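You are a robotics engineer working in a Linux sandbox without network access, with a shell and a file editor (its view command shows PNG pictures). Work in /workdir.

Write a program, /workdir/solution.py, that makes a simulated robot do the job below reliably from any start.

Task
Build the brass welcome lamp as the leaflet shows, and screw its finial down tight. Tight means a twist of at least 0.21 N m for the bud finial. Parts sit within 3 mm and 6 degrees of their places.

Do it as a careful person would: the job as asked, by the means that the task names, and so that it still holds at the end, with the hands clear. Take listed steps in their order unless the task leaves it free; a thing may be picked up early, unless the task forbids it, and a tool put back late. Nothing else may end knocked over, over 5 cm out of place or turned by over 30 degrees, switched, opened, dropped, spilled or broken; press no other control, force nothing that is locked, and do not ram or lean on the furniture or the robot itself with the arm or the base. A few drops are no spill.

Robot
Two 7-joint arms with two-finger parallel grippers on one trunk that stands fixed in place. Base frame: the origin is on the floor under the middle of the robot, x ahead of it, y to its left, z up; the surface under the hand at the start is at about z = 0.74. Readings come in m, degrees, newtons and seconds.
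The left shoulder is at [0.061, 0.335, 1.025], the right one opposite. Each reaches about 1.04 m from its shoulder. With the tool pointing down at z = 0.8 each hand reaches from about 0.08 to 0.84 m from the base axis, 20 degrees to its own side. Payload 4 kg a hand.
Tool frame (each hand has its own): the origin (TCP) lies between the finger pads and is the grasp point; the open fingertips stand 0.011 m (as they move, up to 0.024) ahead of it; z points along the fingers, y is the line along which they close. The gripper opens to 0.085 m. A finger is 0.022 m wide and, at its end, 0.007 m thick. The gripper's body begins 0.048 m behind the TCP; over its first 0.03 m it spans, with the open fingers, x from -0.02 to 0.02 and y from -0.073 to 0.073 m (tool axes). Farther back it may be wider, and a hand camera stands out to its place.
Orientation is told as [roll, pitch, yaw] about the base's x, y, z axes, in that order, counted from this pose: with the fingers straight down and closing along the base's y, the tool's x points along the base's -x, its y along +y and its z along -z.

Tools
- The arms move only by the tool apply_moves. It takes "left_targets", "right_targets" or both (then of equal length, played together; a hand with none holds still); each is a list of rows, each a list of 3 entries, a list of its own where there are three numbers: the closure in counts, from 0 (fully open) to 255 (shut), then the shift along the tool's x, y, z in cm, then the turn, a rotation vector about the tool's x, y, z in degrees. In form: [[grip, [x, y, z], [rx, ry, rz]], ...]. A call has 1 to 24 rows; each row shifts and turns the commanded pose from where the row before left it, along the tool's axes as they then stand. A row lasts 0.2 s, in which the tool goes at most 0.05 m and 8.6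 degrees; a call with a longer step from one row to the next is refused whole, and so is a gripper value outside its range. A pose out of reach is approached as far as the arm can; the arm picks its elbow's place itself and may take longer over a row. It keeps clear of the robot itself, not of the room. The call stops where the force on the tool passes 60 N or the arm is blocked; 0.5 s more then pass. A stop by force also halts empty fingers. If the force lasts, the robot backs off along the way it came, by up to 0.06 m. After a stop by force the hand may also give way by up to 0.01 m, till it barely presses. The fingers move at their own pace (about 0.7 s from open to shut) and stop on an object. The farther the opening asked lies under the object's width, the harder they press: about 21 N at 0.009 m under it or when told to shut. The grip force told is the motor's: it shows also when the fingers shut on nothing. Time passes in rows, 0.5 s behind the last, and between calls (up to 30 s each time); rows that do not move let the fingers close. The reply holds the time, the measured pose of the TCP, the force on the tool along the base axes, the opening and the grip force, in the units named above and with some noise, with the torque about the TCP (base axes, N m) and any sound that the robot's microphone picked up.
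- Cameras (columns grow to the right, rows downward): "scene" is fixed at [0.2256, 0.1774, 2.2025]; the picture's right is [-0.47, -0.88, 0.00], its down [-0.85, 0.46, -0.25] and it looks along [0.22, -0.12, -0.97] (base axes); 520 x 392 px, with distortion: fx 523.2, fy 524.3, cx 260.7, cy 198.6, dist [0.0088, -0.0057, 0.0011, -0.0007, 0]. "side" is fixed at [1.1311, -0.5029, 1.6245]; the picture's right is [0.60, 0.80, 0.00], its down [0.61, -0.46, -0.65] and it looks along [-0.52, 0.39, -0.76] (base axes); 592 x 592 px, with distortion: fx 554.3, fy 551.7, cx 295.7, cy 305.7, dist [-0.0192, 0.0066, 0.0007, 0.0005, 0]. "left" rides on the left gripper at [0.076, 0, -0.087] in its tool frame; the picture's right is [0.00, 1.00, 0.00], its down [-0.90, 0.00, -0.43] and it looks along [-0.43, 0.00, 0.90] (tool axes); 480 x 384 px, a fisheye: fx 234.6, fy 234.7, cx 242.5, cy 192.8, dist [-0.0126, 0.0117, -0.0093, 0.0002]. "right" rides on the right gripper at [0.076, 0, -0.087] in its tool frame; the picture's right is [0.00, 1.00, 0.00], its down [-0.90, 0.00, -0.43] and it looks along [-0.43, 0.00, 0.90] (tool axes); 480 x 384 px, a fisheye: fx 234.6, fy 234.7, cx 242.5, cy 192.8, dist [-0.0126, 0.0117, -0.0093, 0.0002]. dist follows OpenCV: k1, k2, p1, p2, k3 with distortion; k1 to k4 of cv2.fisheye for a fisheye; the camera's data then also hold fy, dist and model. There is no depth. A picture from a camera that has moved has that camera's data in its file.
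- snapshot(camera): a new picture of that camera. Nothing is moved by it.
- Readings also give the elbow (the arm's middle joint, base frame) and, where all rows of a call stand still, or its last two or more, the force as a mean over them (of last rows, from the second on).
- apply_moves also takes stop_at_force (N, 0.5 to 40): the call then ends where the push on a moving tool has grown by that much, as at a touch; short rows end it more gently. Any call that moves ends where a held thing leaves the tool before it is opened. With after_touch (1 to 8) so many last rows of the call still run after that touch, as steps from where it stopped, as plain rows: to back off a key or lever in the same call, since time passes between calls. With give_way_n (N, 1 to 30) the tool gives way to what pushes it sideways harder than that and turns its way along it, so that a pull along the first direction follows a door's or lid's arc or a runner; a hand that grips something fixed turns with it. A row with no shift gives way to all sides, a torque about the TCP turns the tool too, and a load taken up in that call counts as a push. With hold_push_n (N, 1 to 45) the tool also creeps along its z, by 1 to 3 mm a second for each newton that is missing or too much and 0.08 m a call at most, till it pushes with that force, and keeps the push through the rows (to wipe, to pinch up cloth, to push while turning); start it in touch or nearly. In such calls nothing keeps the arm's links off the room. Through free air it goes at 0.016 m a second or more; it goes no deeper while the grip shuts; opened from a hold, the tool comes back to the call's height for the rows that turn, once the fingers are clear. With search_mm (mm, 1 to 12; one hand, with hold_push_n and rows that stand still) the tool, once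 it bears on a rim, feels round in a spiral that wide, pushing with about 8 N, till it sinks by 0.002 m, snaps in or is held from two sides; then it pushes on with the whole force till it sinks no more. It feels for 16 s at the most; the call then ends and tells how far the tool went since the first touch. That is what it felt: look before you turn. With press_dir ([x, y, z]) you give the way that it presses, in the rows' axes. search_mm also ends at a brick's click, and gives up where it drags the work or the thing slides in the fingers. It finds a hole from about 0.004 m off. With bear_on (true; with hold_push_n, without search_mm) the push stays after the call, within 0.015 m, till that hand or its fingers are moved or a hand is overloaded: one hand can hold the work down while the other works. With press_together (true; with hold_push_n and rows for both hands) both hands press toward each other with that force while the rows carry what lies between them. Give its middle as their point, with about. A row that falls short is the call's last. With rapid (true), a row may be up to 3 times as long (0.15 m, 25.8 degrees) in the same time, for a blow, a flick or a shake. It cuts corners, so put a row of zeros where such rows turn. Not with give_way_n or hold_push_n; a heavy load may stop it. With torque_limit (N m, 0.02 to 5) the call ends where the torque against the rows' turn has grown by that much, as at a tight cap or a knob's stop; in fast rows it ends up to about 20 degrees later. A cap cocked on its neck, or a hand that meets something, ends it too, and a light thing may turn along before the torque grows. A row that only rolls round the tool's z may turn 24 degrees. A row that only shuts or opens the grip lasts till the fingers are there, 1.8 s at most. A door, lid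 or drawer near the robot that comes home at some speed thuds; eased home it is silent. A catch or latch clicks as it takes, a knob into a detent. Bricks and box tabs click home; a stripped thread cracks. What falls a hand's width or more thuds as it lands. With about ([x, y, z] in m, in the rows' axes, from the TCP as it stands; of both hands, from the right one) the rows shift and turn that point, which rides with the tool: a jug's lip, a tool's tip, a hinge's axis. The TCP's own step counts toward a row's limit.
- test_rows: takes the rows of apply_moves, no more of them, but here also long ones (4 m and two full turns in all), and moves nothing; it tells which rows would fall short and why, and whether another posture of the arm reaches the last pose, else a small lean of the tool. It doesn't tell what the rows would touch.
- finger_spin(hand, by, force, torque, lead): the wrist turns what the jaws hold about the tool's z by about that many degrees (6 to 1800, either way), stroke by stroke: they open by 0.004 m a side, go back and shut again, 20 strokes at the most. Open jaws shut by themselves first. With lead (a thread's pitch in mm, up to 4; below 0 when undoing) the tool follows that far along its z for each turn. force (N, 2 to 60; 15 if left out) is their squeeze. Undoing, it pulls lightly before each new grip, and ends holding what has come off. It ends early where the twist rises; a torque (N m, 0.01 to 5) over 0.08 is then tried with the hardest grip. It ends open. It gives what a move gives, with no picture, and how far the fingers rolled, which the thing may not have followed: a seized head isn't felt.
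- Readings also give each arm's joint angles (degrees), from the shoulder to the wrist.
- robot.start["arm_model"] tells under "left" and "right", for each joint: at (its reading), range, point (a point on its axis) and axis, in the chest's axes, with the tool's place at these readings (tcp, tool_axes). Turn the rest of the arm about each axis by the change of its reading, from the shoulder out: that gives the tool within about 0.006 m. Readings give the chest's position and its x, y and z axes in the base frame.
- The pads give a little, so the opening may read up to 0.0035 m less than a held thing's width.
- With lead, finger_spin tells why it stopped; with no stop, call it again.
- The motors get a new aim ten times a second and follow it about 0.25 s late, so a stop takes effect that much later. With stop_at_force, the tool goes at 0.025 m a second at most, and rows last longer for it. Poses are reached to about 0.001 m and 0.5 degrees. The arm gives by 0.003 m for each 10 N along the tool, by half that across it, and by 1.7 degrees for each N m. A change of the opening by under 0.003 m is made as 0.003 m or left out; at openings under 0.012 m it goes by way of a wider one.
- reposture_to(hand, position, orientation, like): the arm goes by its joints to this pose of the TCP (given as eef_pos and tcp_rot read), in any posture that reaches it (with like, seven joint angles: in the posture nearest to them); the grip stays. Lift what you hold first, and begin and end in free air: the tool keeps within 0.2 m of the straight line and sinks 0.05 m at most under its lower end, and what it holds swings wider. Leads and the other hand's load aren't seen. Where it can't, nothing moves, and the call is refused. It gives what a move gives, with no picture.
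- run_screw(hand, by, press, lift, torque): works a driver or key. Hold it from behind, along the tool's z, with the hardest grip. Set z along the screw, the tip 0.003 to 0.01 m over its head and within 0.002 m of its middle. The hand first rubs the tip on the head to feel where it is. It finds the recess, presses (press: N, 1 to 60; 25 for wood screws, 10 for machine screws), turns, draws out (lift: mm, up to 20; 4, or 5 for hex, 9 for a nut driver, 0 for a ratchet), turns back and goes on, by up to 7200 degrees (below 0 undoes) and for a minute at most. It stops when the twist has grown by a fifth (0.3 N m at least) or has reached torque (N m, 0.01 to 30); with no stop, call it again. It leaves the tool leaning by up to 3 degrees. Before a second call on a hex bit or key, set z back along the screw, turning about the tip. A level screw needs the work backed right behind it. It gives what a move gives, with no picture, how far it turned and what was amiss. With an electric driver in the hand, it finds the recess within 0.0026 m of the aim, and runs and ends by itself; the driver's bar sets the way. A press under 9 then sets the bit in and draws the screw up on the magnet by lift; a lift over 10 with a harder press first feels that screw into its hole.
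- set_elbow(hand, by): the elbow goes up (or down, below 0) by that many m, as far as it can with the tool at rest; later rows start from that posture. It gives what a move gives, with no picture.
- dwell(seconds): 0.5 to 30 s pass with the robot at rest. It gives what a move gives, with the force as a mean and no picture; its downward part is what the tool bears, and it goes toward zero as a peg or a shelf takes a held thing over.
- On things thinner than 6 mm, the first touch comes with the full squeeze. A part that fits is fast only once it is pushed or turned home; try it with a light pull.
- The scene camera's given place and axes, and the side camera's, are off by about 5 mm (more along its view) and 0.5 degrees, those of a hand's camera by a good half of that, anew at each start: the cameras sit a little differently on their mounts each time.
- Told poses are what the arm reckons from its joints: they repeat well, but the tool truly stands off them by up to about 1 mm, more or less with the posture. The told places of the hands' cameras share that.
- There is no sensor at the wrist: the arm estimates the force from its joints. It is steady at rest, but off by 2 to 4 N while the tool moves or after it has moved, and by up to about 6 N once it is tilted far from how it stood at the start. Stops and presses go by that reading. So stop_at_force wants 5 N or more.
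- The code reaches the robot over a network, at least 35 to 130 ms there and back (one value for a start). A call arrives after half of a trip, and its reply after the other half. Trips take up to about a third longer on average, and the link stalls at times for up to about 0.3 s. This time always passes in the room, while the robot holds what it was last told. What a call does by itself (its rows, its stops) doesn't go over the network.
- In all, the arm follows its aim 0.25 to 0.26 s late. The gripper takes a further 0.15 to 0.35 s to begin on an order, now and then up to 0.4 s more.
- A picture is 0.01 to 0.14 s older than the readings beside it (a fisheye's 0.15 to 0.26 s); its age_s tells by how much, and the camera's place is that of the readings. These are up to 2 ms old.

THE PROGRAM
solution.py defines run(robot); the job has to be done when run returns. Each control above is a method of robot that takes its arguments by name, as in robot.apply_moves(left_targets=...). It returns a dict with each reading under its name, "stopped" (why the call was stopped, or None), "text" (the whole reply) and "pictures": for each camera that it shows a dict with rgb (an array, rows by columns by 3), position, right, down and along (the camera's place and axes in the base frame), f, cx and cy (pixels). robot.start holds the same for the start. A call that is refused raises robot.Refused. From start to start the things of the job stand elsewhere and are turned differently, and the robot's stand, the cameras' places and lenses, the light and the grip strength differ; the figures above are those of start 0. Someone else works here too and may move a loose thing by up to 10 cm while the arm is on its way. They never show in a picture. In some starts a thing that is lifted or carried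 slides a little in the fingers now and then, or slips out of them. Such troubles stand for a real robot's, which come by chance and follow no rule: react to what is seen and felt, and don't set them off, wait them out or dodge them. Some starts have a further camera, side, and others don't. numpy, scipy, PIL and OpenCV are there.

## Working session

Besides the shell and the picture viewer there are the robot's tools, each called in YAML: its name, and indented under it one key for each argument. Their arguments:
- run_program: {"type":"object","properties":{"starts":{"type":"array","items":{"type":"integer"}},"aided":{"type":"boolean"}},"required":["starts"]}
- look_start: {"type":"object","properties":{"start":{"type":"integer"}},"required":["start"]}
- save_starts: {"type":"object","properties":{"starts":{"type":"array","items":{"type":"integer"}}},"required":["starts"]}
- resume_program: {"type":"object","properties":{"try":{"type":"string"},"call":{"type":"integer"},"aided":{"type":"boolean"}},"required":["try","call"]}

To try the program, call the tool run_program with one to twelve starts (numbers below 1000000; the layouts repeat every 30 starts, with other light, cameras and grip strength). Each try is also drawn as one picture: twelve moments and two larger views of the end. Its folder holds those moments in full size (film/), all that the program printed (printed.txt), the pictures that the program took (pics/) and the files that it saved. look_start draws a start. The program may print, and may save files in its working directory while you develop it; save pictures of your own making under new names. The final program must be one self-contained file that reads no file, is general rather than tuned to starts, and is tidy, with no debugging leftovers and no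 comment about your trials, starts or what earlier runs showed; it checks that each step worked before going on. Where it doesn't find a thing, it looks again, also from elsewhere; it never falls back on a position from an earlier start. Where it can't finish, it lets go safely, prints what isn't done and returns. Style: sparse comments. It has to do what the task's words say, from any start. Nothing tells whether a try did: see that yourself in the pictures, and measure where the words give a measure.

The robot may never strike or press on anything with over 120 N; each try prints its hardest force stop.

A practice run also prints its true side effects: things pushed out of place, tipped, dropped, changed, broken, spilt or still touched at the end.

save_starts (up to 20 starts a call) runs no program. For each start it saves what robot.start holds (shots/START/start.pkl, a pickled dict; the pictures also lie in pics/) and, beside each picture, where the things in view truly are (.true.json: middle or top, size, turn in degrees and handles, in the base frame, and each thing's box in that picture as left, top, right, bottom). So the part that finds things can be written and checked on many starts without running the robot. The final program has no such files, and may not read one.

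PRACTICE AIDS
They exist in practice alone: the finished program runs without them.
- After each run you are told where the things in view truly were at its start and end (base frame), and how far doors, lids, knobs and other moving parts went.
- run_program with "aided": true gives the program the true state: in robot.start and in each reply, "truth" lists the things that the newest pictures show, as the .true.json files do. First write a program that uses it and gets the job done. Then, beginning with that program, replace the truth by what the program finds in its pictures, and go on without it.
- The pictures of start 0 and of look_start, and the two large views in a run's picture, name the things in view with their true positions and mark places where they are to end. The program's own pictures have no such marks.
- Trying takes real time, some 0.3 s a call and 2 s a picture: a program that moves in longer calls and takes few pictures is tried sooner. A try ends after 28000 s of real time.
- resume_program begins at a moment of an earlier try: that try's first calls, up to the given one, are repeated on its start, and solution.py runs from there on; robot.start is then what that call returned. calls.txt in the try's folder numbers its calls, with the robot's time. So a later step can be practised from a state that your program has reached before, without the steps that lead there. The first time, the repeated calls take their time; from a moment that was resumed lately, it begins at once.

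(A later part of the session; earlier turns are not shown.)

View /workdir/v/a.png

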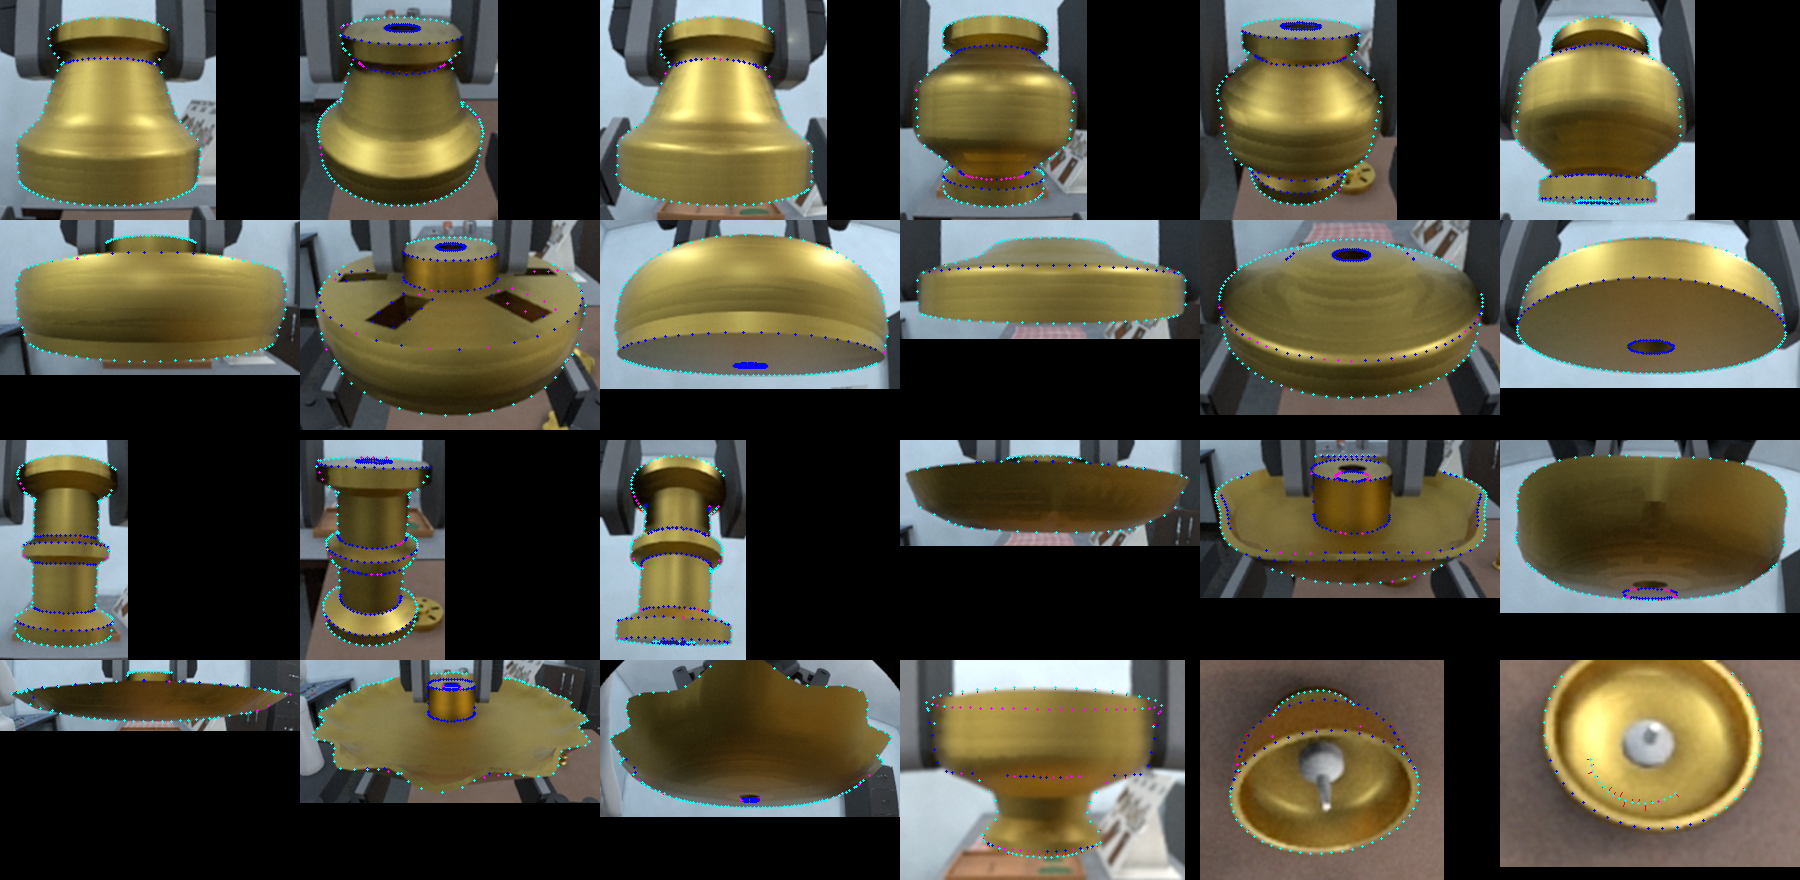

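```bash
cd /workdir; ls; wc -l src/*; cat src/a_geometry.py src/b_shapes.py
```

```text
base.py
dev.py
devfit.py
ex1.py
ex2.py
ex3.py
ex4.py
geo.py
leaf.py
mont.py
ortho.py
pics
rect.py
runs
shapefit.py
shots
solution.py
src
start0
t1.py
t2.py
t3.py
t4.py
truth.py
v
xbase.py
   80 src/a_geometry.py
  175 src/b_shapes.py
  247 src/c_vision.py
  233 src/d_survey.py
  735 total
"""Builds the brass welcome lamp. Lengths are in mm, angles in degrees, poses are 4x4 matrices."""
import copy
import itertools
import math

import cv2
import numpy as np
from scipy import ndimage
from scipy.spatial.transform import Rotation

TABLE = 740.0
X, Y, Z = np.eye(3)


# ---------------------------------------------------------------- geometry

def shift(*offset):
    pose = np.eye(4)
    pose[:3, 3] = np.ravel(offset)
    return pose


def turn(axis, angle):
    pose = np.eye(4)
    pose[:3, :3] = cv2.Rodrigues(np.asarray(axis, float) * math.radians(angle))[0]
    return pose


def inverse(pose):
    back = np.eye(4)
    back[:3, :3] = pose[:3, :3].T
    back[:3, 3] = -pose[:3, :3].T @ pose[:3, 3]
    return back


def carry(pose, points):
    return np.asarray(points) @ pose[:3, :3].T + pose[:3, 3]


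def uncarry(pose, points):
    return (np.asarray(points) - pose[:3, 3]) @ pose[:3, :3]


def length(vectors):
    return np.sqrt(np.einsum('...i,...i', vectors, vectors))


def unit(vectors):
    return vectors / (length(vectors)[..., None] + 1e-12)


def heading(vector):
    return math.degrees(math.atan2(vector[1], vector[0]))


def wrap(angle, period=360.0):
    return (angle + period / 2) % period - period / 2


def angle_between(a, b):
    return math.degrees(math.acos(np.clip(unit(a) @ unit(b), -1, 1)))


def rotation_of(pose):
    return np.degrees(Rotation.from_matrix(pose[:3, :3]).as_rotvec())


def nudged(pose, step, pivot):
    """The pose shifted by step[:3] and turned by step[3:] about the pivot, in the outer axes."""
    return shift(pivot + step[:3]) @ turn(step[3:], 1) @ shift(-pivot) @ pose


def step_between(old, new, centre):
    return np.r_[carry(new, centre) - carry(old, centre), rotation_of(new @ inverse(old))]


def box_distance(points, low, high):
    gap = np.maximum(low - points, points - high)
    return length(np.maximum(gap, 0)) + np.minimum(gap.max(-1), 0)


# ---------------------------------------------------------------- shapes of the things

class Outline:
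    """A closed anticlockwise polygon with a table of signed distances to it."""
    CELL, RIM = 0.25, 10.0

    def __init__(self, corners):
        self.corners = np.array(corners, float)
        self.low = self.corners.min(0) - self.RIM
        self.high = self.corners.max(0) + self.RIM
        axes = [np.arange(a, b + 2 * self.CELL, self.CELL) for a, b in zip(self.low, self.high)]
        grid = np.stack(np.meshgrid(*axes, indexing='ij'), -1)
        nearest, inside = np.full(grid.shape[:2], 1e9), np.zeros(grid.shape[:2], bool)
        for a, b in zip(self.corners, np.roll(self.corners, -1, 0)):
            side, offset = b - a, grid - a
            if max(abs(a[0]), abs(b[0])) > 0.02:
                part = np.clip(offset @ side / (side @ side), 0, 1)
                nearest = np.minimum(nearest, length(offset - part[..., None] * side))
            if side[1]:
                crosses = (a[1] > grid[..., 1]) != (b[1] > grid[..., 1])
                inside ^= crosses & (offset[..., 0] < offset[..., 1] * side[0] / side[1])
        self.table = np.where(inside, -nearest, nearest).astype(np.float32)

    def distance(self, u, v):
        cu, cv = np.clip(u, self.low[0], self.high[0]), np.clip(v, self.low[1], self.high[1])
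        i = ((cu - self.low[0]) / self.CELL + 0.5).astype(int)
        j = ((cv - self.low[1]) / self.CELL + 0.5).astype(int)
        return self.table[i, j] + np.hypot(u - cu, v - cv)


class Turned:
    """A body of revolution about z; a corner's third number is the depth of the lobes there."""

    def __init__(self, profile, lobes=0, x=0.0):
        self.profile = np.array([(*corner, 0)[:3] for corner in profile], float)
        self.lobes, self.x = lobes, x
        self.outline = Outline(self.profile[:, :2])

    def distance(self, points):
        x, y = points[..., 0] - self.x, points[..., 1]
        radius = np.hypot(x, y)
        if self.lobes:
            plain = self.profile[self.profile[:, 2] == 0, 0].max()
            outer, _, depth = self.profile[self.profile[:, 0].argmax()]
            radius = radius - np.cos(self.lobes * np.arctan2(y, x)) * np.interp(radius, (plain, outer), (0, depth))
        return self.outline.distance(radius, points[..., 2])

    def rings(self, count):
        angle = np.arange(count) * 2 * np.pi / count
        radius = self.profile[:, :1] + self.profile[:, 2:] * np.cos(self.lobes * angle)
        height = np.broadcast_to(self.profile[:, 1:2], radius.shape)
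        return np.stack([self.x + radius * np.cos(angle), radius * np.sin(angle), height], -1)

    def edges(self):
        """Both ends of each mesh edge and the normals of the two faces that meet in it."""
        grid = self.rings(96 if self.profile[:, 0].max() > 35 else 48)
        onward, around = np.roll(grid, -1, 0), np.roll(grid, -1, 1)
        normal = unit(np.cross(around - onward, np.roll(around, -1, 0) - grid))
        both = ([grid, around, np.roll(normal, 1, 0), normal], [onward, grid, np.roll(normal, 1, 1), normal])
        edges = np.concatenate([np.stack(part, 2).reshape(-1, 4, 3) for part in both])
        return edges[np.hypot(edges[:, :2, 0] - self.x, edges[:, :2, 1]).max(1) > 0.1]


class Slab:
    """A polygon in x and z drawn out along y."""

    def __init__(self, corners, width, y=0.0):
        self.outline, self.width, self.y = Outline(corners), width, y

    def distance(self, points):
        flat = self.outline.distance(points[..., 0], points[..., 2])
        across = np.abs(points[..., 1] - self.y) - self.width / 2
        return np.hypot(np.maximum(flat, 0), np.maximum(across, 0)) + np.minimum(np.maximum(flat, across), 0)

    def edges(self):
        corner = np.insert(self.outline.corners, 1, self.y, 1)
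        onward, half = np.roll(corner, -1, 0), Y * self.width / 2
        normal = unit(np.cross(Y, onward - corner))
        face = np.broadcast_to(Y, normal.shape)
        parts = ([corner + half, onward + half, normal, face], [onward - half, corner - half, normal, -face],
                 [corner - half, corner + half, np.roll(normal, 1, 0), normal])
        return np.concatenate([np.stack(part, 1) for part in parts])


class Shape:
    """Solids, the ways they rest on a table (roll, pitch), and the turn about z that changes nothing."""

    def __init__(self, name, solids, rests=((0, 0),), period=0.0, marks=()):
        self.name, self.solids, self.period = name, solids, period
        edges = np.concatenate([solid.edges() for solid in solids])
        edges = np.concatenate([edges, np.reshape(marks, (-1, 4, 3))])
        pieces = np.ceil(length(edges[:, 1] - edges[:, 0]) / 2.6).astype(int)
        share = np.concatenate([(np.arange(n) + 0.5) / n for n in pieces])[:, None]
        edges, pieces = np.repeat(edges, pieces, 0), np.repeat(pieces, pieces)
        points = edges[:, 0] + share * (edges[:, 1] - edges[:, 0])
        bare = self.distance(points) > -0.3
        self.points, self.faces = points[bare], edges[bare, 2:]
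        self.along = ((edges[:, 1] - edges[:, 0]) / pieces[:, None])[bare]
        self.sharp = np.einsum('ni,ni->n', self.faces[:, 0], self.faces[:, 1]) < 0.55
        self.low, self.high = self.points.min(0), self.points.max(0)
        self.centre = (self.low + self.high) / 2
        self.radius = length(self.points - self.centre).max()
        self.skin = self.sample_skin(3.0 if self.radius < 100 else 5.0)
        self.rests = [self.lying(turn(Y, pitch) @ turn(X, roll)) for roll, pitch in rests]

    def distance(self, points):
        return np.min([solid.distance(points) for solid in self.solids], 0)

    def sample_skin(self, spacing):
        axes = [np.linspace(a, b, int((b - a) / spacing) + 2) for a, b in zip(self.low, self.high)]
        grid = np.stack(np.meshgrid(*axes), -1).reshape(-1, 3)
        points = np.concatenate([self.points, grid[np.abs(self.distance(grid) + 0.7) < 1.0]])
        return points[np.unique(np.floor(points / spacing), axis=0, return_index=True)[1]]

    def lying(self, tilt):
        """The pose with that tilt whose lowest point is at height 0 and whose centre is over the origin."""
        centre = carry(tilt, self.centre)
        return shift(-centre[0], -centre[1], -carry(tilt, self.points)[:, 2].min()) @ tilt


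def sleeve(profile, lobes=0):
    return Turned([(BORE, 0), *profile, (BORE, profile[-1][1])], lobes)


def slot_rims():
    corners = [(SLOT_AT + a * SLOT_LENGTH / 2, b * SLOT_WIDTH / 2, HUB_DECK)
               for a, b in ((-1, -1), (1, -1), (1, 1), (-1, 1))]
    rims = [carry(turn(Z, angle), corners) for angle in range(0, 360, 60)]
    return [(a, b, Z, unit(np.cross(Z, b - a))) for rim in rims for a, b in zip(rim, np.roll(rim, -1, 0))]


AXIS = 0.01
BORE = 4.5
ROD_RADIUS, ROD_TOP, FOOT_DECK = 4.0, 236.0, 28.0
HUB_DECK, SLOT_AT, SLOT_LENGTH, SLOT_WIDTH = 18.0, 26.5, 15.0, 7.6
TENON_LENGTH, TENON_DEPTH, ARM_WIDTH = 13.6, 13.3, 6.7
PEG_AT, PAD_TOP = 62.4, 28.0
FLIPPED = ((0, 0), (0, 180))

FOOT = Shape('foot', [
    Turned([(AXIS, 0), (66, 0), (66, 6), (58, 7), (58, 10), (24, 24), (24, FOOT_DECK), (AXIS, FOOT_DECK)]),
    Turned([(AXIS, 20), (ROD_RADIUS, 20), (ROD_RADIUS, ROD_TOP - 1), (3, ROD_TOP), (AXIS, ROD_TOP)])])
BELL = Shape('bell sleeve', [sleeve([(22.8, 0), (22.8, 8.7), (16.7, 14), (11.3, 27), (14.6, 30.6), (14.6, 34.7)])],
             FLIPPED + ((0, 107),))
LARGE_DISH = Shape('large dish', [sleeve([(13, 0), (47, 1.8), (60, 5.5), (71, 14, 3), (69, 14, 3), (58, 10), (44, 6),
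                                          (13, 4), (13, 18)], 16)], FLIPPED, 22.5)
BALL = Shape('ball sleeve', [sleeve([(13.3, 0), (13.3, 4), (10.3, 5.8), (19.4, 13.6), (19.4, 26.6), (10.3, 34.4), (13.3, 36.2),
                                     (13.3, 40.2)])],
             ((0, 0), (0, 90)))
HUB = Shape('hub', [sleeve([(37, 0), (37, 2), (39, 8), (39, 15), (37.5, HUB_DECK), (13.5, HUB_DECK), (13.5, 25)])],
            FLIPPED + ((0, 90),), 60, slot_rims())
CAP = Shape('hub cap', [sleeve([(31, 0), (31, 7), (18, 11), (14, 14)])], FLIPPED)
SPOOL = Shape('spool sleeve', [sleeve([(14, 0), (14, 4), (9, 8), (9, 20), (12, 22), (12, 25), (9, 27), (9, 38),
                                       (14, 42), (14, 46)])], ((0, 0), (0, 90)))
SMALL_DISH = Shape('small dish', [sleeve([(13, 0), (30, 3), (40, 8.5), (43.8, 16, 2.1), (41.8, 16, 2.1), (37, 10), (28, 6),
                                          (12.5, 4), (12.5, 20)], 6)], FLIPPED, 60)
FINIAL = Shape('finial', [Turned([(4, 0), (14, 0), (14, 3), (11.5, 3.5), (16.5, 11.5), (16.5, 23), (3.5, 37), (1, 47),
                                  (AXIS, 47), (AXIS, 14), (4, 14)])], ((0, 0), (0, 90), (0, 127)))
CUP = Shape('oil cup', [Turned([(3.7, 0), (11, 0), (11, 2.5), (8.5, 5), (9, 9), (18, 15), (19.3, 24), (17.5, 24),
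                                (16, 16), (8, 13), (AXIS, 13), (AXIS, 11), (3.7, 11)])], FLIPPED + ((0, 60),))
ARM = Shape('arm', [
    Slab([(-6.8, 0), (6.8, 0), (6.8, TENON_DEPTH), (13, TENON_DEPTH), (26, 21.5), (31, 22.5), (58, 18.5), (58, 27),
          (38, 32.3), (30, 33.3), (25, 31.5), (12.5, 21), (-6.8, 21)], ARM_WIDTH),
    Turned([(AXIS, 16), (6, 16), (11, 21.5), (11, PAD_TOP), (2.6, PAD_TOP), (2.6, 36.5), (1.6, 38), (AXIS, 38)],
           x=PEG_AT)], ((0, 16), (90, -6), (-90, -6)), 360)
RACK = Shape('rack', [Slab([(-52, 0), (52, 0), (52, 20), (24, 20), (20, 6), (-20, 6), (-24, 20), (-52, 20)], 240)],
             period=360)
LEAFLET = Shape('leaflet', [Slab([(0, 0), (190, 0), (165, 258), (157, 258)], 424)], period=360)
PAD = [(-11, -40), (11, -40), (11, 7), (9.8, 9.7), (7, 10.9), (-7, 10.9), (-9.8, 9.7), (-11, 7)]
PAD_BACK = [(-7.5, -40), (7.5, -40), (7.5, 2), (-7.5, 2)]
FINGERS = Shape('open fingers', [Slab(corners, width, side * y) for side in (-1, 1)
                                 for corners, width, y in ((PAD, 6.6, 45.95), (PAD_BACK, 10, 50.8))])
KIT = {FOOT: 1, BELL: 1, LARGE_DISH: 1, BALL: 1, HUB: 1, ARM: 6, CAP: 1, SPOOL: 1, SMALL_DISH: 1, FINIAL: 1, CUP: 6}
```

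```bash
cd /workdir; cat src/c_vision.py src/d_survey.py
```

```text
# ---------------------------------------------------------------- the hand's own shape

def tip_depth(opening):
    return math.sqrt(57.15 ** 2 - (opening / 2 - 5.35) ** 2) - 32.4


def hand_boxes(opening):
    """Low and high corners in the tool frame; the two finger pads come first."""
    tip, side = tip_depth(opening), opening / 2
    paired = [((-11, side, tip - 38), (11, side + 7.5, tip)),
              ((-9, side + 3, tip - 38), (9, side + 14, tip - 5)),
              ((-18, side + 2, tip - 52), (18, side + 17, tip - 33)),
              ((-18, 8, -70), (18, side * 0.3 + 62, tip - 44))]
    boxes = [box for (a, b, c), (d, e, f) in paired for box in (((a, b, c), (d, e, f)), ((a, -e, c), (d, -b, f)))]
    boxes += [((-20, -45, -100), (20, 45, -48)), ((-38, -38, -170), (38, 38, -80)), ((-54, -16, -118), (-30, 16, -82)),
              ((-46, -46, -330), (46, 46, -140)), ((38, -46, -172), (82, 46, -138)), ((38, -16, -140), (99, 16, -92)),
              ((64, -16, -100), (92, 16, -82))]
    return np.array(boxes, float)


def hidden_by_hand(points, eye, opening, margin):
    """Which of these tool frame points the gripper hides from the eye."""
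    boxes = hand_boxes(opening)[:9]
    reach = 1 / (points - eye + 1e-9)[:, None]
    a, b = (boxes[:, 0] - margin - eye) * reach, (boxes[:, 1] + margin - eye) * reach
    enters, leaves = np.minimum(a, b).max(-1), np.maximum(a, b).min(-1)
    return ((enters < leaves) & (enters < 1) & (leaves > 0)).any(1)


# ---------------------------------------------------------------- pictures

class Mount:
    """Where a hand's camera sits in the tool frame: as told, and as calibrated."""

    def __init__(self, told):
        self.told, self.pose = told, told.copy()


def camera_pose(picture):
    pose = shift(np.array(picture['position']) * 1000)
    left, _, right = np.linalg.svd(np.array([picture['right'], picture['down'], picture['along']]).T)
    pose[:3, :3] = left @ right
    return pose


class View:
    """A fisheye picture with maps of its brightness, its yellowness and how much each pixel looks like brass."""

    def __init__(self, picture, mount, tool, opening):
        self.mount, self.tool, self.opening = mount, tool, opening
        self.focal = np.array([picture['f'], picture['fy']])
        self.middle = np.array([picture['cx'], picture['cy']])
        self.distortion = np.array(picture['dist'])
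        self.rgb = np.asarray(picture['rgb'])
        self.size = np.array(self.rgb.shape[1::-1])
        rgb = cv2.GaussianBlur(self.rgb.astype(np.float32), (0, 0), 0.55)
        light, yellow = rgb.mean(-1), rgb @ np.float32([-0.24, 1, -0.76])
        smooth = cv2.GaussianBlur(rgb, (0, 0), 0.6)
        total = smooth.sum(-1) + 20
        self.hue = smooth @ np.float32([-0.24, 1, -0.76]) / total
        self.red = (smooth[..., 0] - smooth[..., 2]) / total
        self.maps = np.dstack([light, 1.5 * yellow, np.clip((self.hue - 0.05) / 0.07, 0, 1)])

    @property
    def pose(self):
        return self.tool @ self.mount.pose

    @property
    def eye(self):
        return carry(self.tool, self.mount.pose[:3, 3])

    def project(self, points):
        local = uncarry(self.pose, points)
        aside = np.hypot(local[..., 0], local[..., 1]) + 1e-9
        angle = np.arctan2(aside, local[..., 2])
        bent = angle * np.polyval(np.r_[self.distortion[::-1], 1], angle * angle)
        return local[..., :2] * (bent / aside)[..., None] * self.focal + self.middle

    def covers(self, pixels, rim=3):
        framed = ((pixels >= rim) & (pixels <= self.size - 1 - rim)).all(-1)
        return framed & (length(pixels - self.middle) < 1.03 * self.focal[0] - rim)

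    def sees(self, points, margin=2.0):
        shown = self.covers(self.project(points))
        if self.opening is not None:
            local = uncarry(self.tool, points[shown])
            shown[shown] = ~hidden_by_hand(local, self.mount.pose[:3, 3], self.opening, margin)
        return shown


def read(image, pixels, smooth=cv2.INTER_LINEAR):
    return cv2.remap(image, pixels.astype(np.float32), None, smooth, borderMode=cv2.BORDER_REPLICATE)


# ---------------------------------------------------------------- fitting shapes to edges

RESTING = np.array([20, 20, 0.7, 0.3, 0.3, 30])
LOOSE = np.array([20, 20, 8, 15, 15, 30.0])


class Thing:
    """A shape at a pose; spread is how far off its shift and turn may be."""

    def __init__(self, shape, pose, spread=RESTING):
        self.shape, self.pose, self.spread = shape, pose, spread

    @property
    def centre(self):
        return carry(self.pose, self.shape.centre)

    def distance(self, points):
        return self.shape.distance(uncarry(self.pose, points))

    def pierced(self, starts, ways, depth):
        """Which rays get at least that deep into the thing."""
        middle = np.einsum('ni,ni->n', self.centre - starts, ways)
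        miss = length(starts + ways * middle[:, None] - self.centre)
        half = np.sqrt(np.maximum((self.shape.radius + 1) ** 2 - miss ** 2, 0))
        at, end = np.maximum(middle - half, 0), middle + half
        hit, going = np.zeros(len(starts), bool), np.flatnonzero(end > at)
        starts, ways = uncarry(self.pose, starts), ways @ self.pose[:3, :3]
        while len(going):
            steps = at[going, None] + 1.1 * np.arange(6)
            gap = self.shape.distance(starts[going, None] + ways[going, None] * steps[..., None])
            hit[going] = gap.min(1) < -depth
            at[going] = steps[:, -1] + np.maximum(gap[:, -1] * 0.8, 1.1)
            going = going[~hit[going] & (at[going] < end[going])]
        return hit


class Edges:
    """The edges of a thing that one view should show, and where the picture has them."""

    def __init__(self, thing, view, others=(), creases=True, keep=None, most=260):
        self.thing, self.view = thing, view
        shape = thing.shape
        ways = unit(uncarry(thing.pose, view.eye) - shape.points)
        front = np.einsum('nki,ni->nk', shape.faces, ways) > 0
        contour = front[:, 0] != front[:, 1]
        chosen = contour | (creases & shape.sharp & front.all(1))
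        if keep is not None:
            chosen &= keep(shape.points)
        index = np.flatnonzero(chosen)
        span = length(np.cross(shape.along[index], ways[index]))
        index = index[span > 0.3 * length(shape.along[index])]
        index = index[view.sees(carry(thing.pose, shape.points[index]), 1.5)]
        stride = len(index) // (2 * most) + 1
        index = index[::stride]
        points = carry(thing.pose, shape.points[index])
        ways = unit(view.eye - points)
        across = unit(np.cross(shape.along[index] @ thing.pose[:3, :3].T, ways))
        outward = shape.faces[index].sum(1) @ thing.pose[:3, :3].T
        across *= np.where(np.einsum('ni,ni->n', across, outward) < 0, -1, 1)[:, None]
        shown = ~thing.pierced(points + 1.5 * ways + 0.15 * unit(outward), ways, 0.2)
        for other in others:
            if other is not thing:
                shown &= ~other.pierced(points + 3 * ways, ways, -0.6)
        self.index, points, ways, across = index[shown], points[shown], ways[shown], across[shown]
        self.across = across @ thing.pose[:3, :3]
        self.outer = contour[self.index] & ~thing.pierced(points + 1.2 * across, -ways, 0.0)
        pixels = length(np.cross(shape.along[self.index] @ thing.pose[:3, :3].T, ways)) * stride
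        self.span = np.minimum(pixels * view.focal[0] / length(view.eye - points), 4.0)

    def measure(self, reach, by_colour=False):
        """Sets the offset in pixels of each edge, its weight, and the pixels per mm across it."""
        pose, view = self.thing.pose, self.view
        self.points = carry(pose, self.thing.shape.points[self.index])
        across = self.across @ pose[:3, :3].T
        self.pixels = view.project(self.points)
        tangent = unit(view.project(self.points + 0.1 * self.thing.shape.along[self.index] @ pose[:3, :3].T)
                       - self.pixels)
        self.normal = np.stack([tangent[:, 1], -tangent[:, 0]], 1)
        gain = np.einsum('ni,ni->n', view.project(self.points + 0.1 * across) - self.pixels, self.normal) / 0.1
        self.normal *= np.sign(gain)[:, None]
        self.gain = across * np.abs(gain)[:, None]
        self.offset, found = find_edges(view.maps, self.pixels, self.normal, reach, self.outer, by_colour)
        self.weight = self.span * found * (self.outer if by_colour else np.where(self.outer, 1.0, 0.6))

    def slopes(self, pivot):
        return np.hstack([self.gain, np.cross(self.points - pivot, self.gain) * math.radians(1)])

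    def robust_weight(self, offset, scale):
        """Weights that ignore stray matches; a whole view is never trusted beyond about 0.1 pixel."""
        weight = self.weight * np.maximum(1 - (offset / scale) ** 2, 0) ** 2
        return weight * 150 / (150 + self.span.sum())


def find_edges(maps, pixels, normals, reach, outer, by_colour):
    if not len(pixels):
        return np.zeros(0), np.zeros(0)
    steps = np.arange(-math.ceil(2 * reach) - 2, math.ceil(2 * reach) + 3) * 0.5
    profile = read(maps, pixels[:, None] + normals[:, None] * steps[:, None], cv2.INTER_CUBIC)
    slope, steps = profile[:, 2:] - profile[:, :-2], steps[1:-1]
    if by_colour:
        response = np.maximum(-slope[..., 2], 0) * 40
    else:
        response = np.hypot(slope[..., 0], slope[..., 1])
        response *= np.where(outer[:, None] & (slope[..., 2] > 0.08), 0.3, 1)
    inner = response[:, 1:-1]
    peak = (inner >= response[:, :-2]) & (inner > response[:, 2:])
    best = (np.sqrt(inner) * peak * np.exp(-0.5 * (steps[1:-1] / reach) ** 2)).argmax(1)
    rows = np.arange(len(pixels))
    before, top, after = (response[rows, best + k] for k in range(3))
    offset = steps[best + 1] + 0.25 * (before - after) / np.minimum(before - 2 * top + after, -1e-6)
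    found = peak[rows, best] * np.clip((top - 2.5) / 6, 0, 1)
    return np.where(found > 0, offset, 0), found


def align(thing, edges, reach, prior, by_colour=False):
    """One robust least squares step of the thing's pose toward the edges found."""
    for part in edges:
        part.measure(reach, by_colour)
    pivot = thing.centre
    slopes = [part.slopes(pivot) for part in edges]
    pull = step_between(thing.pose, prior, thing.shape.centre)
    step = np.zeros(6)
    for scale in np.array([2.0, 1.3, 0.9, 0.7]) * reach:
        matrix, vector = np.diag(thing.spread ** -2.0), pull / thing.spread ** 2
        for part, slope in zip(edges, slopes):
            weight = part.robust_weight(part.offset - slope @ step, max(scale, 1.0))
            matrix, vector = matrix + (slope.T * weight) @ slope, vector + (slope.T * weight) @ part.offset
        step = np.linalg.solve(matrix, vector)
    thing.pose = nudged(thing.pose, step, pivot)
    thing.doubt = np.sqrt(np.diag(np.linalg.inv(matrix)))


def agreement(edges, tolerance, by_colour=False):
    """The share of the expected edges that the pictures show in the right place."""
    hits = expected = 0.0
    for part in edges:
        part.measure(2 * tolerance, by_colour)
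        hits += part.weight @ np.exp(-0.5 * (part.offset / tolerance) ** 2)
        expected += part.span @ (part.outer if by_colour else np.where(part.outer, 1.0, 0.6))
    return hits / (expected + 10)


def fit(thing, views, others=(), coarse=(), fine=(2.5, 1.5, 1.5), keep=None):
    """Moves the thing onto its edges, first by colour alone, and tells how well they agree."""
    prior = thing.pose
    for reaches, by_colour in ((coarse, True), (fine, False)):
        for count, reach in enumerate(reaches):
            if count % 2 == 0:
                edges = [Edges(thing, view, others, not by_colour, keep) for view in views]
            align(thing, edges, reach, prior, by_colour)
    return agreement(edges, 0.8, not fine)


# ---------------------------------------------------------------- calibrating a hand's camera

MOUNT_SPREAD = np.array([4, 4, 4, 0.3, 0.3, 0.3])


def finger_view(views):
    """One view in the tool frame that shows the open fingers against the mean of all backgrounds."""
    view = copy.copy(views[0])
    redness = np.mean([each.rgb[..., 0].astype(np.float32) - each.rgb[..., 2] for each in views], 0)
    view.maps = np.dstack([cv2.GaussianBlur(redness, (0, 0), 0.7) / -15] * 3)
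    view.tool, view.opening = np.eye(4), None
    return view


def calibrate(views, things, reaches):
    """Adjusts the cameras' mounts and the things' poses together."""
    mounts = list(dict.fromkeys(view.mount for view in views))
    fingers = Thing(FINGERS, np.eye(4), np.full(6, 0.01))
    finger_views = [finger_view([view for view in views if view.mount is mount]) for mount in mounts]
    bodies = [*things, fingers, *mounts]
    column = {body: 6 * k + np.arange(6) for k, body in enumerate(bodies)}
    priors = [body.told if body in mounts else body.pose for body in bodies]
    spread = np.concatenate([MOUNT_SPREAD if body in mounts else body.spread for body in bodies])
    centres = [np.zeros(3) if body in mounts else body.shape.centre for body in bodies]
    for reach in reaches:
        parts = [Edges(thing, view, things) for thing in things for view in best_views(thing, views, 7)]
        parts += [Edges(fingers, view, creases=False, keep=lambda p: p[:, 2] > -22) for view in finger_views]
        blocks = []
        for part in parts:
            part.measure(reach, part.thing is fingers)
            axes, back = part.view.tool[:3, :3], -part.slopes(part.view.eye)
            slope = np.hstack([part.slopes(part.thing.centre), back[:, :3] @ axes, back[:, 3:] @ axes])
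            blocks.append((part, slope, np.r_[column[part.thing], column[part.view.mount]]))
        pull = np.concatenate([step_between(body.pose, prior, centre)
                               for body, prior, centre in zip(bodies, priors, centres)])
        step = np.zeros(len(spread))
        for scale in np.array([2.0, 1.3, 0.9, 0.7]) * reach:
            matrix, vector = np.diag(spread ** -2.0), pull / spread ** 2
            for part, slope, index in blocks:
                weight = part.robust_weight(part.offset - slope @ step[index], max(scale, 1.0))
                matrix[np.ix_(index, index)] += (slope.T * weight) @ slope
                vector[index] += (slope.T * weight) @ part.offset
            step = np.linalg.solve(matrix, vector)
        for body, centre in zip(bodies, centres):
            body.pose = nudged(body.pose, step[column[body]], carry(body.pose, centre))


# ---------------------------------------------------------------- finding the things on the table

CELL = 3.0
GRID = np.stack(np.meshgrid(np.arange(250, 1060, CELL), np.arange(-690, 690, CELL), indexing='ij'), -1)
LEVELS = TABLE + np.arange(3, 48, 4)


def best_views(thing, views, count):
    views = [view for view in views if view.sees(thing.centre[None], 0)[0]]
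    return sorted(views, key=lambda view: length(view.eye - thing.centre))[:count]


def is_table(view):
    return (view.red > 0.035) & (view.hue < 0.03)


def is_paper(view):
    return (view.red < 0.02) & (view.maps[..., 0] > 70)


def is_wood(view):
    return (view.red > 0.07) & (view.hue > 0.035) & (view.hue < 0.095)


def is_brass(view):
    return ndimage.binary_fill_holes(view.hue > 0.09)


def votes(views, columns, levels, tests, blockers=()):
    """How many views see each column, and how many of them pass each test at each level."""
    seen, passed = np.zeros(len(columns)), np.zeros((len(tests), len(columns), len(levels)))
    for view in views:
        index = np.flatnonzero(length(columns - view.eye[:2]) < 1.25 * (view.eye[2] - TABLE))
        for level in {levels[0], levels[-1]}:
            index = index[view.sees(np.insert(columns[index], 2, level, 1), 3.0)]
        for blocker in blockers:
            points = np.insert(columns[index], 2, levels.mean(), 1)
            index = index[~blocker.pierced(points, unit(view.eye - points), -8.0)]
        points = np.stack([np.insert(columns[index], 2, level, 1) for level in levels], 1)
        u, v = np.clip(view.project(points) + 0.5, 0, view.size - 1).astype(int).transpose(2, 0, 1)
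        seen[index] += 1
        for count, test in zip(passed, tests):
            count[index] += test(view)[v, u]
    return seen, passed


def largest(mask):
    labels, count = ndimage.label(mask)
    return labels == 1 + np.argmax(np.bincount(labels.ravel(), minlength=2)[1:]) if count else mask


def find_furniture(views):
    """The table's low and high corner, and the leaflet and the rack on it."""
    columns = GRID.reshape(-1, 2)
    seen, passed = votes(views, columns, TABLE + np.array([2.0, 18.0]), (is_table, is_paper, is_wood, is_brass))
    table, paper, wood, brass = (passed / np.maximum(seen, 2)[:, None]).reshape(4, *GRID.shape[:2], 2)
    top = GRID[largest(ndimage.binary_opening(table[..., 0] > 0.5, iterations=2))]
    low, high = np.percentile(top, 0.2, 0), np.percentile(top, 99.8, 0)
    inside = ((GRID > low + 15) & (GRID < high - 15)).all(-1)
    things = []
    sheet = largest(ndimage.binary_opening(inside & (paper[..., 0] + brass[..., 0] > 0.7), iterations=2)
                    & ndimage.binary_dilation(paper[..., 0] > 0.7, iterations=3))
    if sheet.sum() * CELL ** 2 > 8000:
        points = GRID[ndimage.binary_fill_holes(sheet)]
        yaws = np.radians(np.arange(-45, 45, 0.5))
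        depths = points @ np.array([np.cos(yaws), np.sin(yaws)])
        best = np.argmax((depths < np.percentile(depths, 0.2, 0) + 9).sum(0))
        pose = shift(0, 0, TABLE) @ turn(Z, math.degrees(yaws[best]))
        local = points @ pose[:2, :2]
        front = np.percentile(local[:, 0], 0.2)
        ends = np.percentile(local[local[:, 0] < front + 12, 1], (1, 99))
        things.append(Thing(LEAFLET, pose @ shift(front - 3, ends.mean(), 0)))
    board = largest(ndimage.binary_opening(inside & (wood[..., 1] + brass[..., 1] > 0.7)
                                           & ndimage.binary_closing(wood[..., 1] > 0.5, iterations=5), iterations=2))
    if board.sum() * CELL ** 2 > 8000:
        centre, (first, second), yaw = cv2.minAreaRect(GRID[board].astype(np.float32))
        racks = [Thing(RACK, shift(*centre, TABLE) @ turn(Z, yaw + 90 * (first > second) + half)) for half in (0, 180)]
        things.append(max(racks, key=lambda rack: fit(rack, best_views(rack, views, 6), fine=(4, 2.5, 1.5))))
    return low, high, things


def footprint(shape, rest, yaw):
    cells = np.round(carry(turn(Z, yaw) @ rest, shape.skin[shape.skin[:, 2] < 50])[:, :2] / CELL).astype(int)
    half = np.abs(cells).max() + 1
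    image = np.zeros((2 * half + 1,) * 2, bool)
    image[cells[:, 0] + half, cells[:, 1] + half] = True
    return ndimage.binary_fill_holes(image).astype(np.float32)


def footprints(shape, number, cache={}):
    if (shape, number) not in cache:
        upright = abs(shape.rests[number][2, 2]) > 0.99 and shape is not ARM
        yaws = np.arange(0, shape.period or 1, shape.period / 4 or 1) if upright else np.arange(0, 360, 12)
        cache[shape, number] = [(yaw, footprint(shape, shape.rests[number], yaw)) for yaw in yaws]
    return cache[shape, number]


def guesses(blob, origin, shapes):
    """Shapes and resting poses whose footprints are much like this blob or a good part of it."""
    found, area = [], blob.sum()
    padded = np.pad(blob, 28).astype(np.float32)
    for shape in shapes:
        for number, rest in enumerate(shape.rests):
            tries = []
            for yaw, image in footprints(shape, number):
                if area > 0.45 * image.sum():
                    _, overlap, _, (j, i) = cv2.minMaxLoc(ndimage.uniform_filter(
                        cv2.matchTemplate(padded, image, cv2.TM_CCORR), 3))
                    place = origin + (np.array([i, j]) + len(image) // 2 - 28) * CELL
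                    tries.append((overlap / (area + image.sum() - overlap), yaw, place))
            tries.sort(key=lambda entry: -entry[0])
            if len(tries) > 4:
                tries = tries[:1] + [entry for entry in tries if abs(wrap(entry[1] - tries[0][1])) > 100][:1]
            found += [(score, Thing(shape, shift(*place, TABLE) @ turn(Z, yaw) @ rest)) for score, yaw, place in tries]
    best = max((score for score, _ in found), default=0)
    return [thing for score, thing in sorted(found, key=lambda entry: -entry[0]) if score > 0.6 * best][:14]


def raised(thing, rack):
    """Ways in which a part could lie on or in the rack instead of flat on the table."""
    if rack is None or rack.distance(carry(thing.pose, thing.shape.skin)).min() > -1.5:
        return [thing]
    options = []
    for pitch in (-16, 0, 14) if thing.shape is ARM else (0,):
        pose = thing.pose
        pose = nudged(pose, np.r_[0, 0, 0, unit(np.cross(Z, pose[:3, 0] + 1e-6 * X)) * pitch], thing.centre)
        points = carry(pose, thing.shape.skin)
        lift = next(up for up in np.arange(TABLE - points[:, 2].min(), 60, 1.5)
                    if rack.distance(points + up * Z).min() > -1.5)
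        options.append(Thing(thing.shape, shift(lift * Z) @ pose, LOOSE))
    return options


def find_parts(views, low, high, furniture, wanted, blockers=()):
    """The loose parts that these views show; wanted tells how many of each shape there can be."""
    region = ((GRID > low - 10) & (GRID < high + 10)).all(-1)
    for thing in (*furniture, *blockers):
        if thing.shape is not RACK:
            region &= thing.distance(np.insert(GRID, 2, TABLE + 3, -1)) > 3
    seen, (brass, table) = votes(views, GRID[region], LEVELS, (is_brass, is_table), blockers)
    solid = (seen[:, None] >= 2) & (brass >= 0.7 * seen[:, None]) & (table <= 0.15 * seen[:, None])
    mask = np.zeros(GRID.shape[:2], bool)
    mask[region] = solid.any(1)
    rack = next((thing for thing in furniture if thing.shape is RACK), None)
    ranked = []
    for _ in range(3):
        labels, _ = ndimage.label(ndimage.binary_closing(mask, np.ones((2, 2))), np.ones((3, 3)))
        for number, box in enumerate(ndimage.find_objects(labels), 1):
            blob = labels[box] == number
            if blob.sum() * CELL ** 2 < 220:
                continue
            options = [option for thing in guesses(ndimage.binary_fill_holes(blob), GRID[box][0, 0], wanted)
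                       for option in raised(thing, rack)]
            near = best_views(options[0], views, 6) if options else []
            scored = [(rough_fit(thing, near, furniture), thing) for thing in options if len(near) > 1]
            scored = sorted((entry for entry in scored if entry[0] > 0.35), key=lambda entry: -entry[0])
            if scored:
                ranked.append(scored)
                blob = under(scored[0][1], GRID[box])
            mask[box] &= ~blob
    return share_out(ranked, wanted)


def rough_fit(thing, views, others):
    return fit(thing, views, [other for other in others if other.shape is RACK], coarse=(5, 3, 2), fine=())


def under(thing, columns):
    levels = np.arange(TABLE, TABLE + 60, 3.0)
    return np.min([thing.distance(np.insert(columns, 2, level, -1)) for level in levels], 0) < 7


def share_out(ranked, wanted):
    """Gives each blob its best fitting shape, the surest first, within the numbers in the kit."""
    left, parts, taken = dict(wanted), [], set()
    for score, blob, thing in sorted(((score, blob, thing) for blob, scored in enumerate(ranked)
                                      for score, thing in scored), key=lambda entry: -entry[0]):
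        clear = all(length(thing.centre - part.centre) > 12 for part in parts)
        if blob not in taken and left[thing.shape] and clear and score > 0.8 * ranked[blob][0][0]:
            taken.add(blob)
            left[thing.shape] -= 1
            thing.score = score
            parts.append(thing)
    return parts
```

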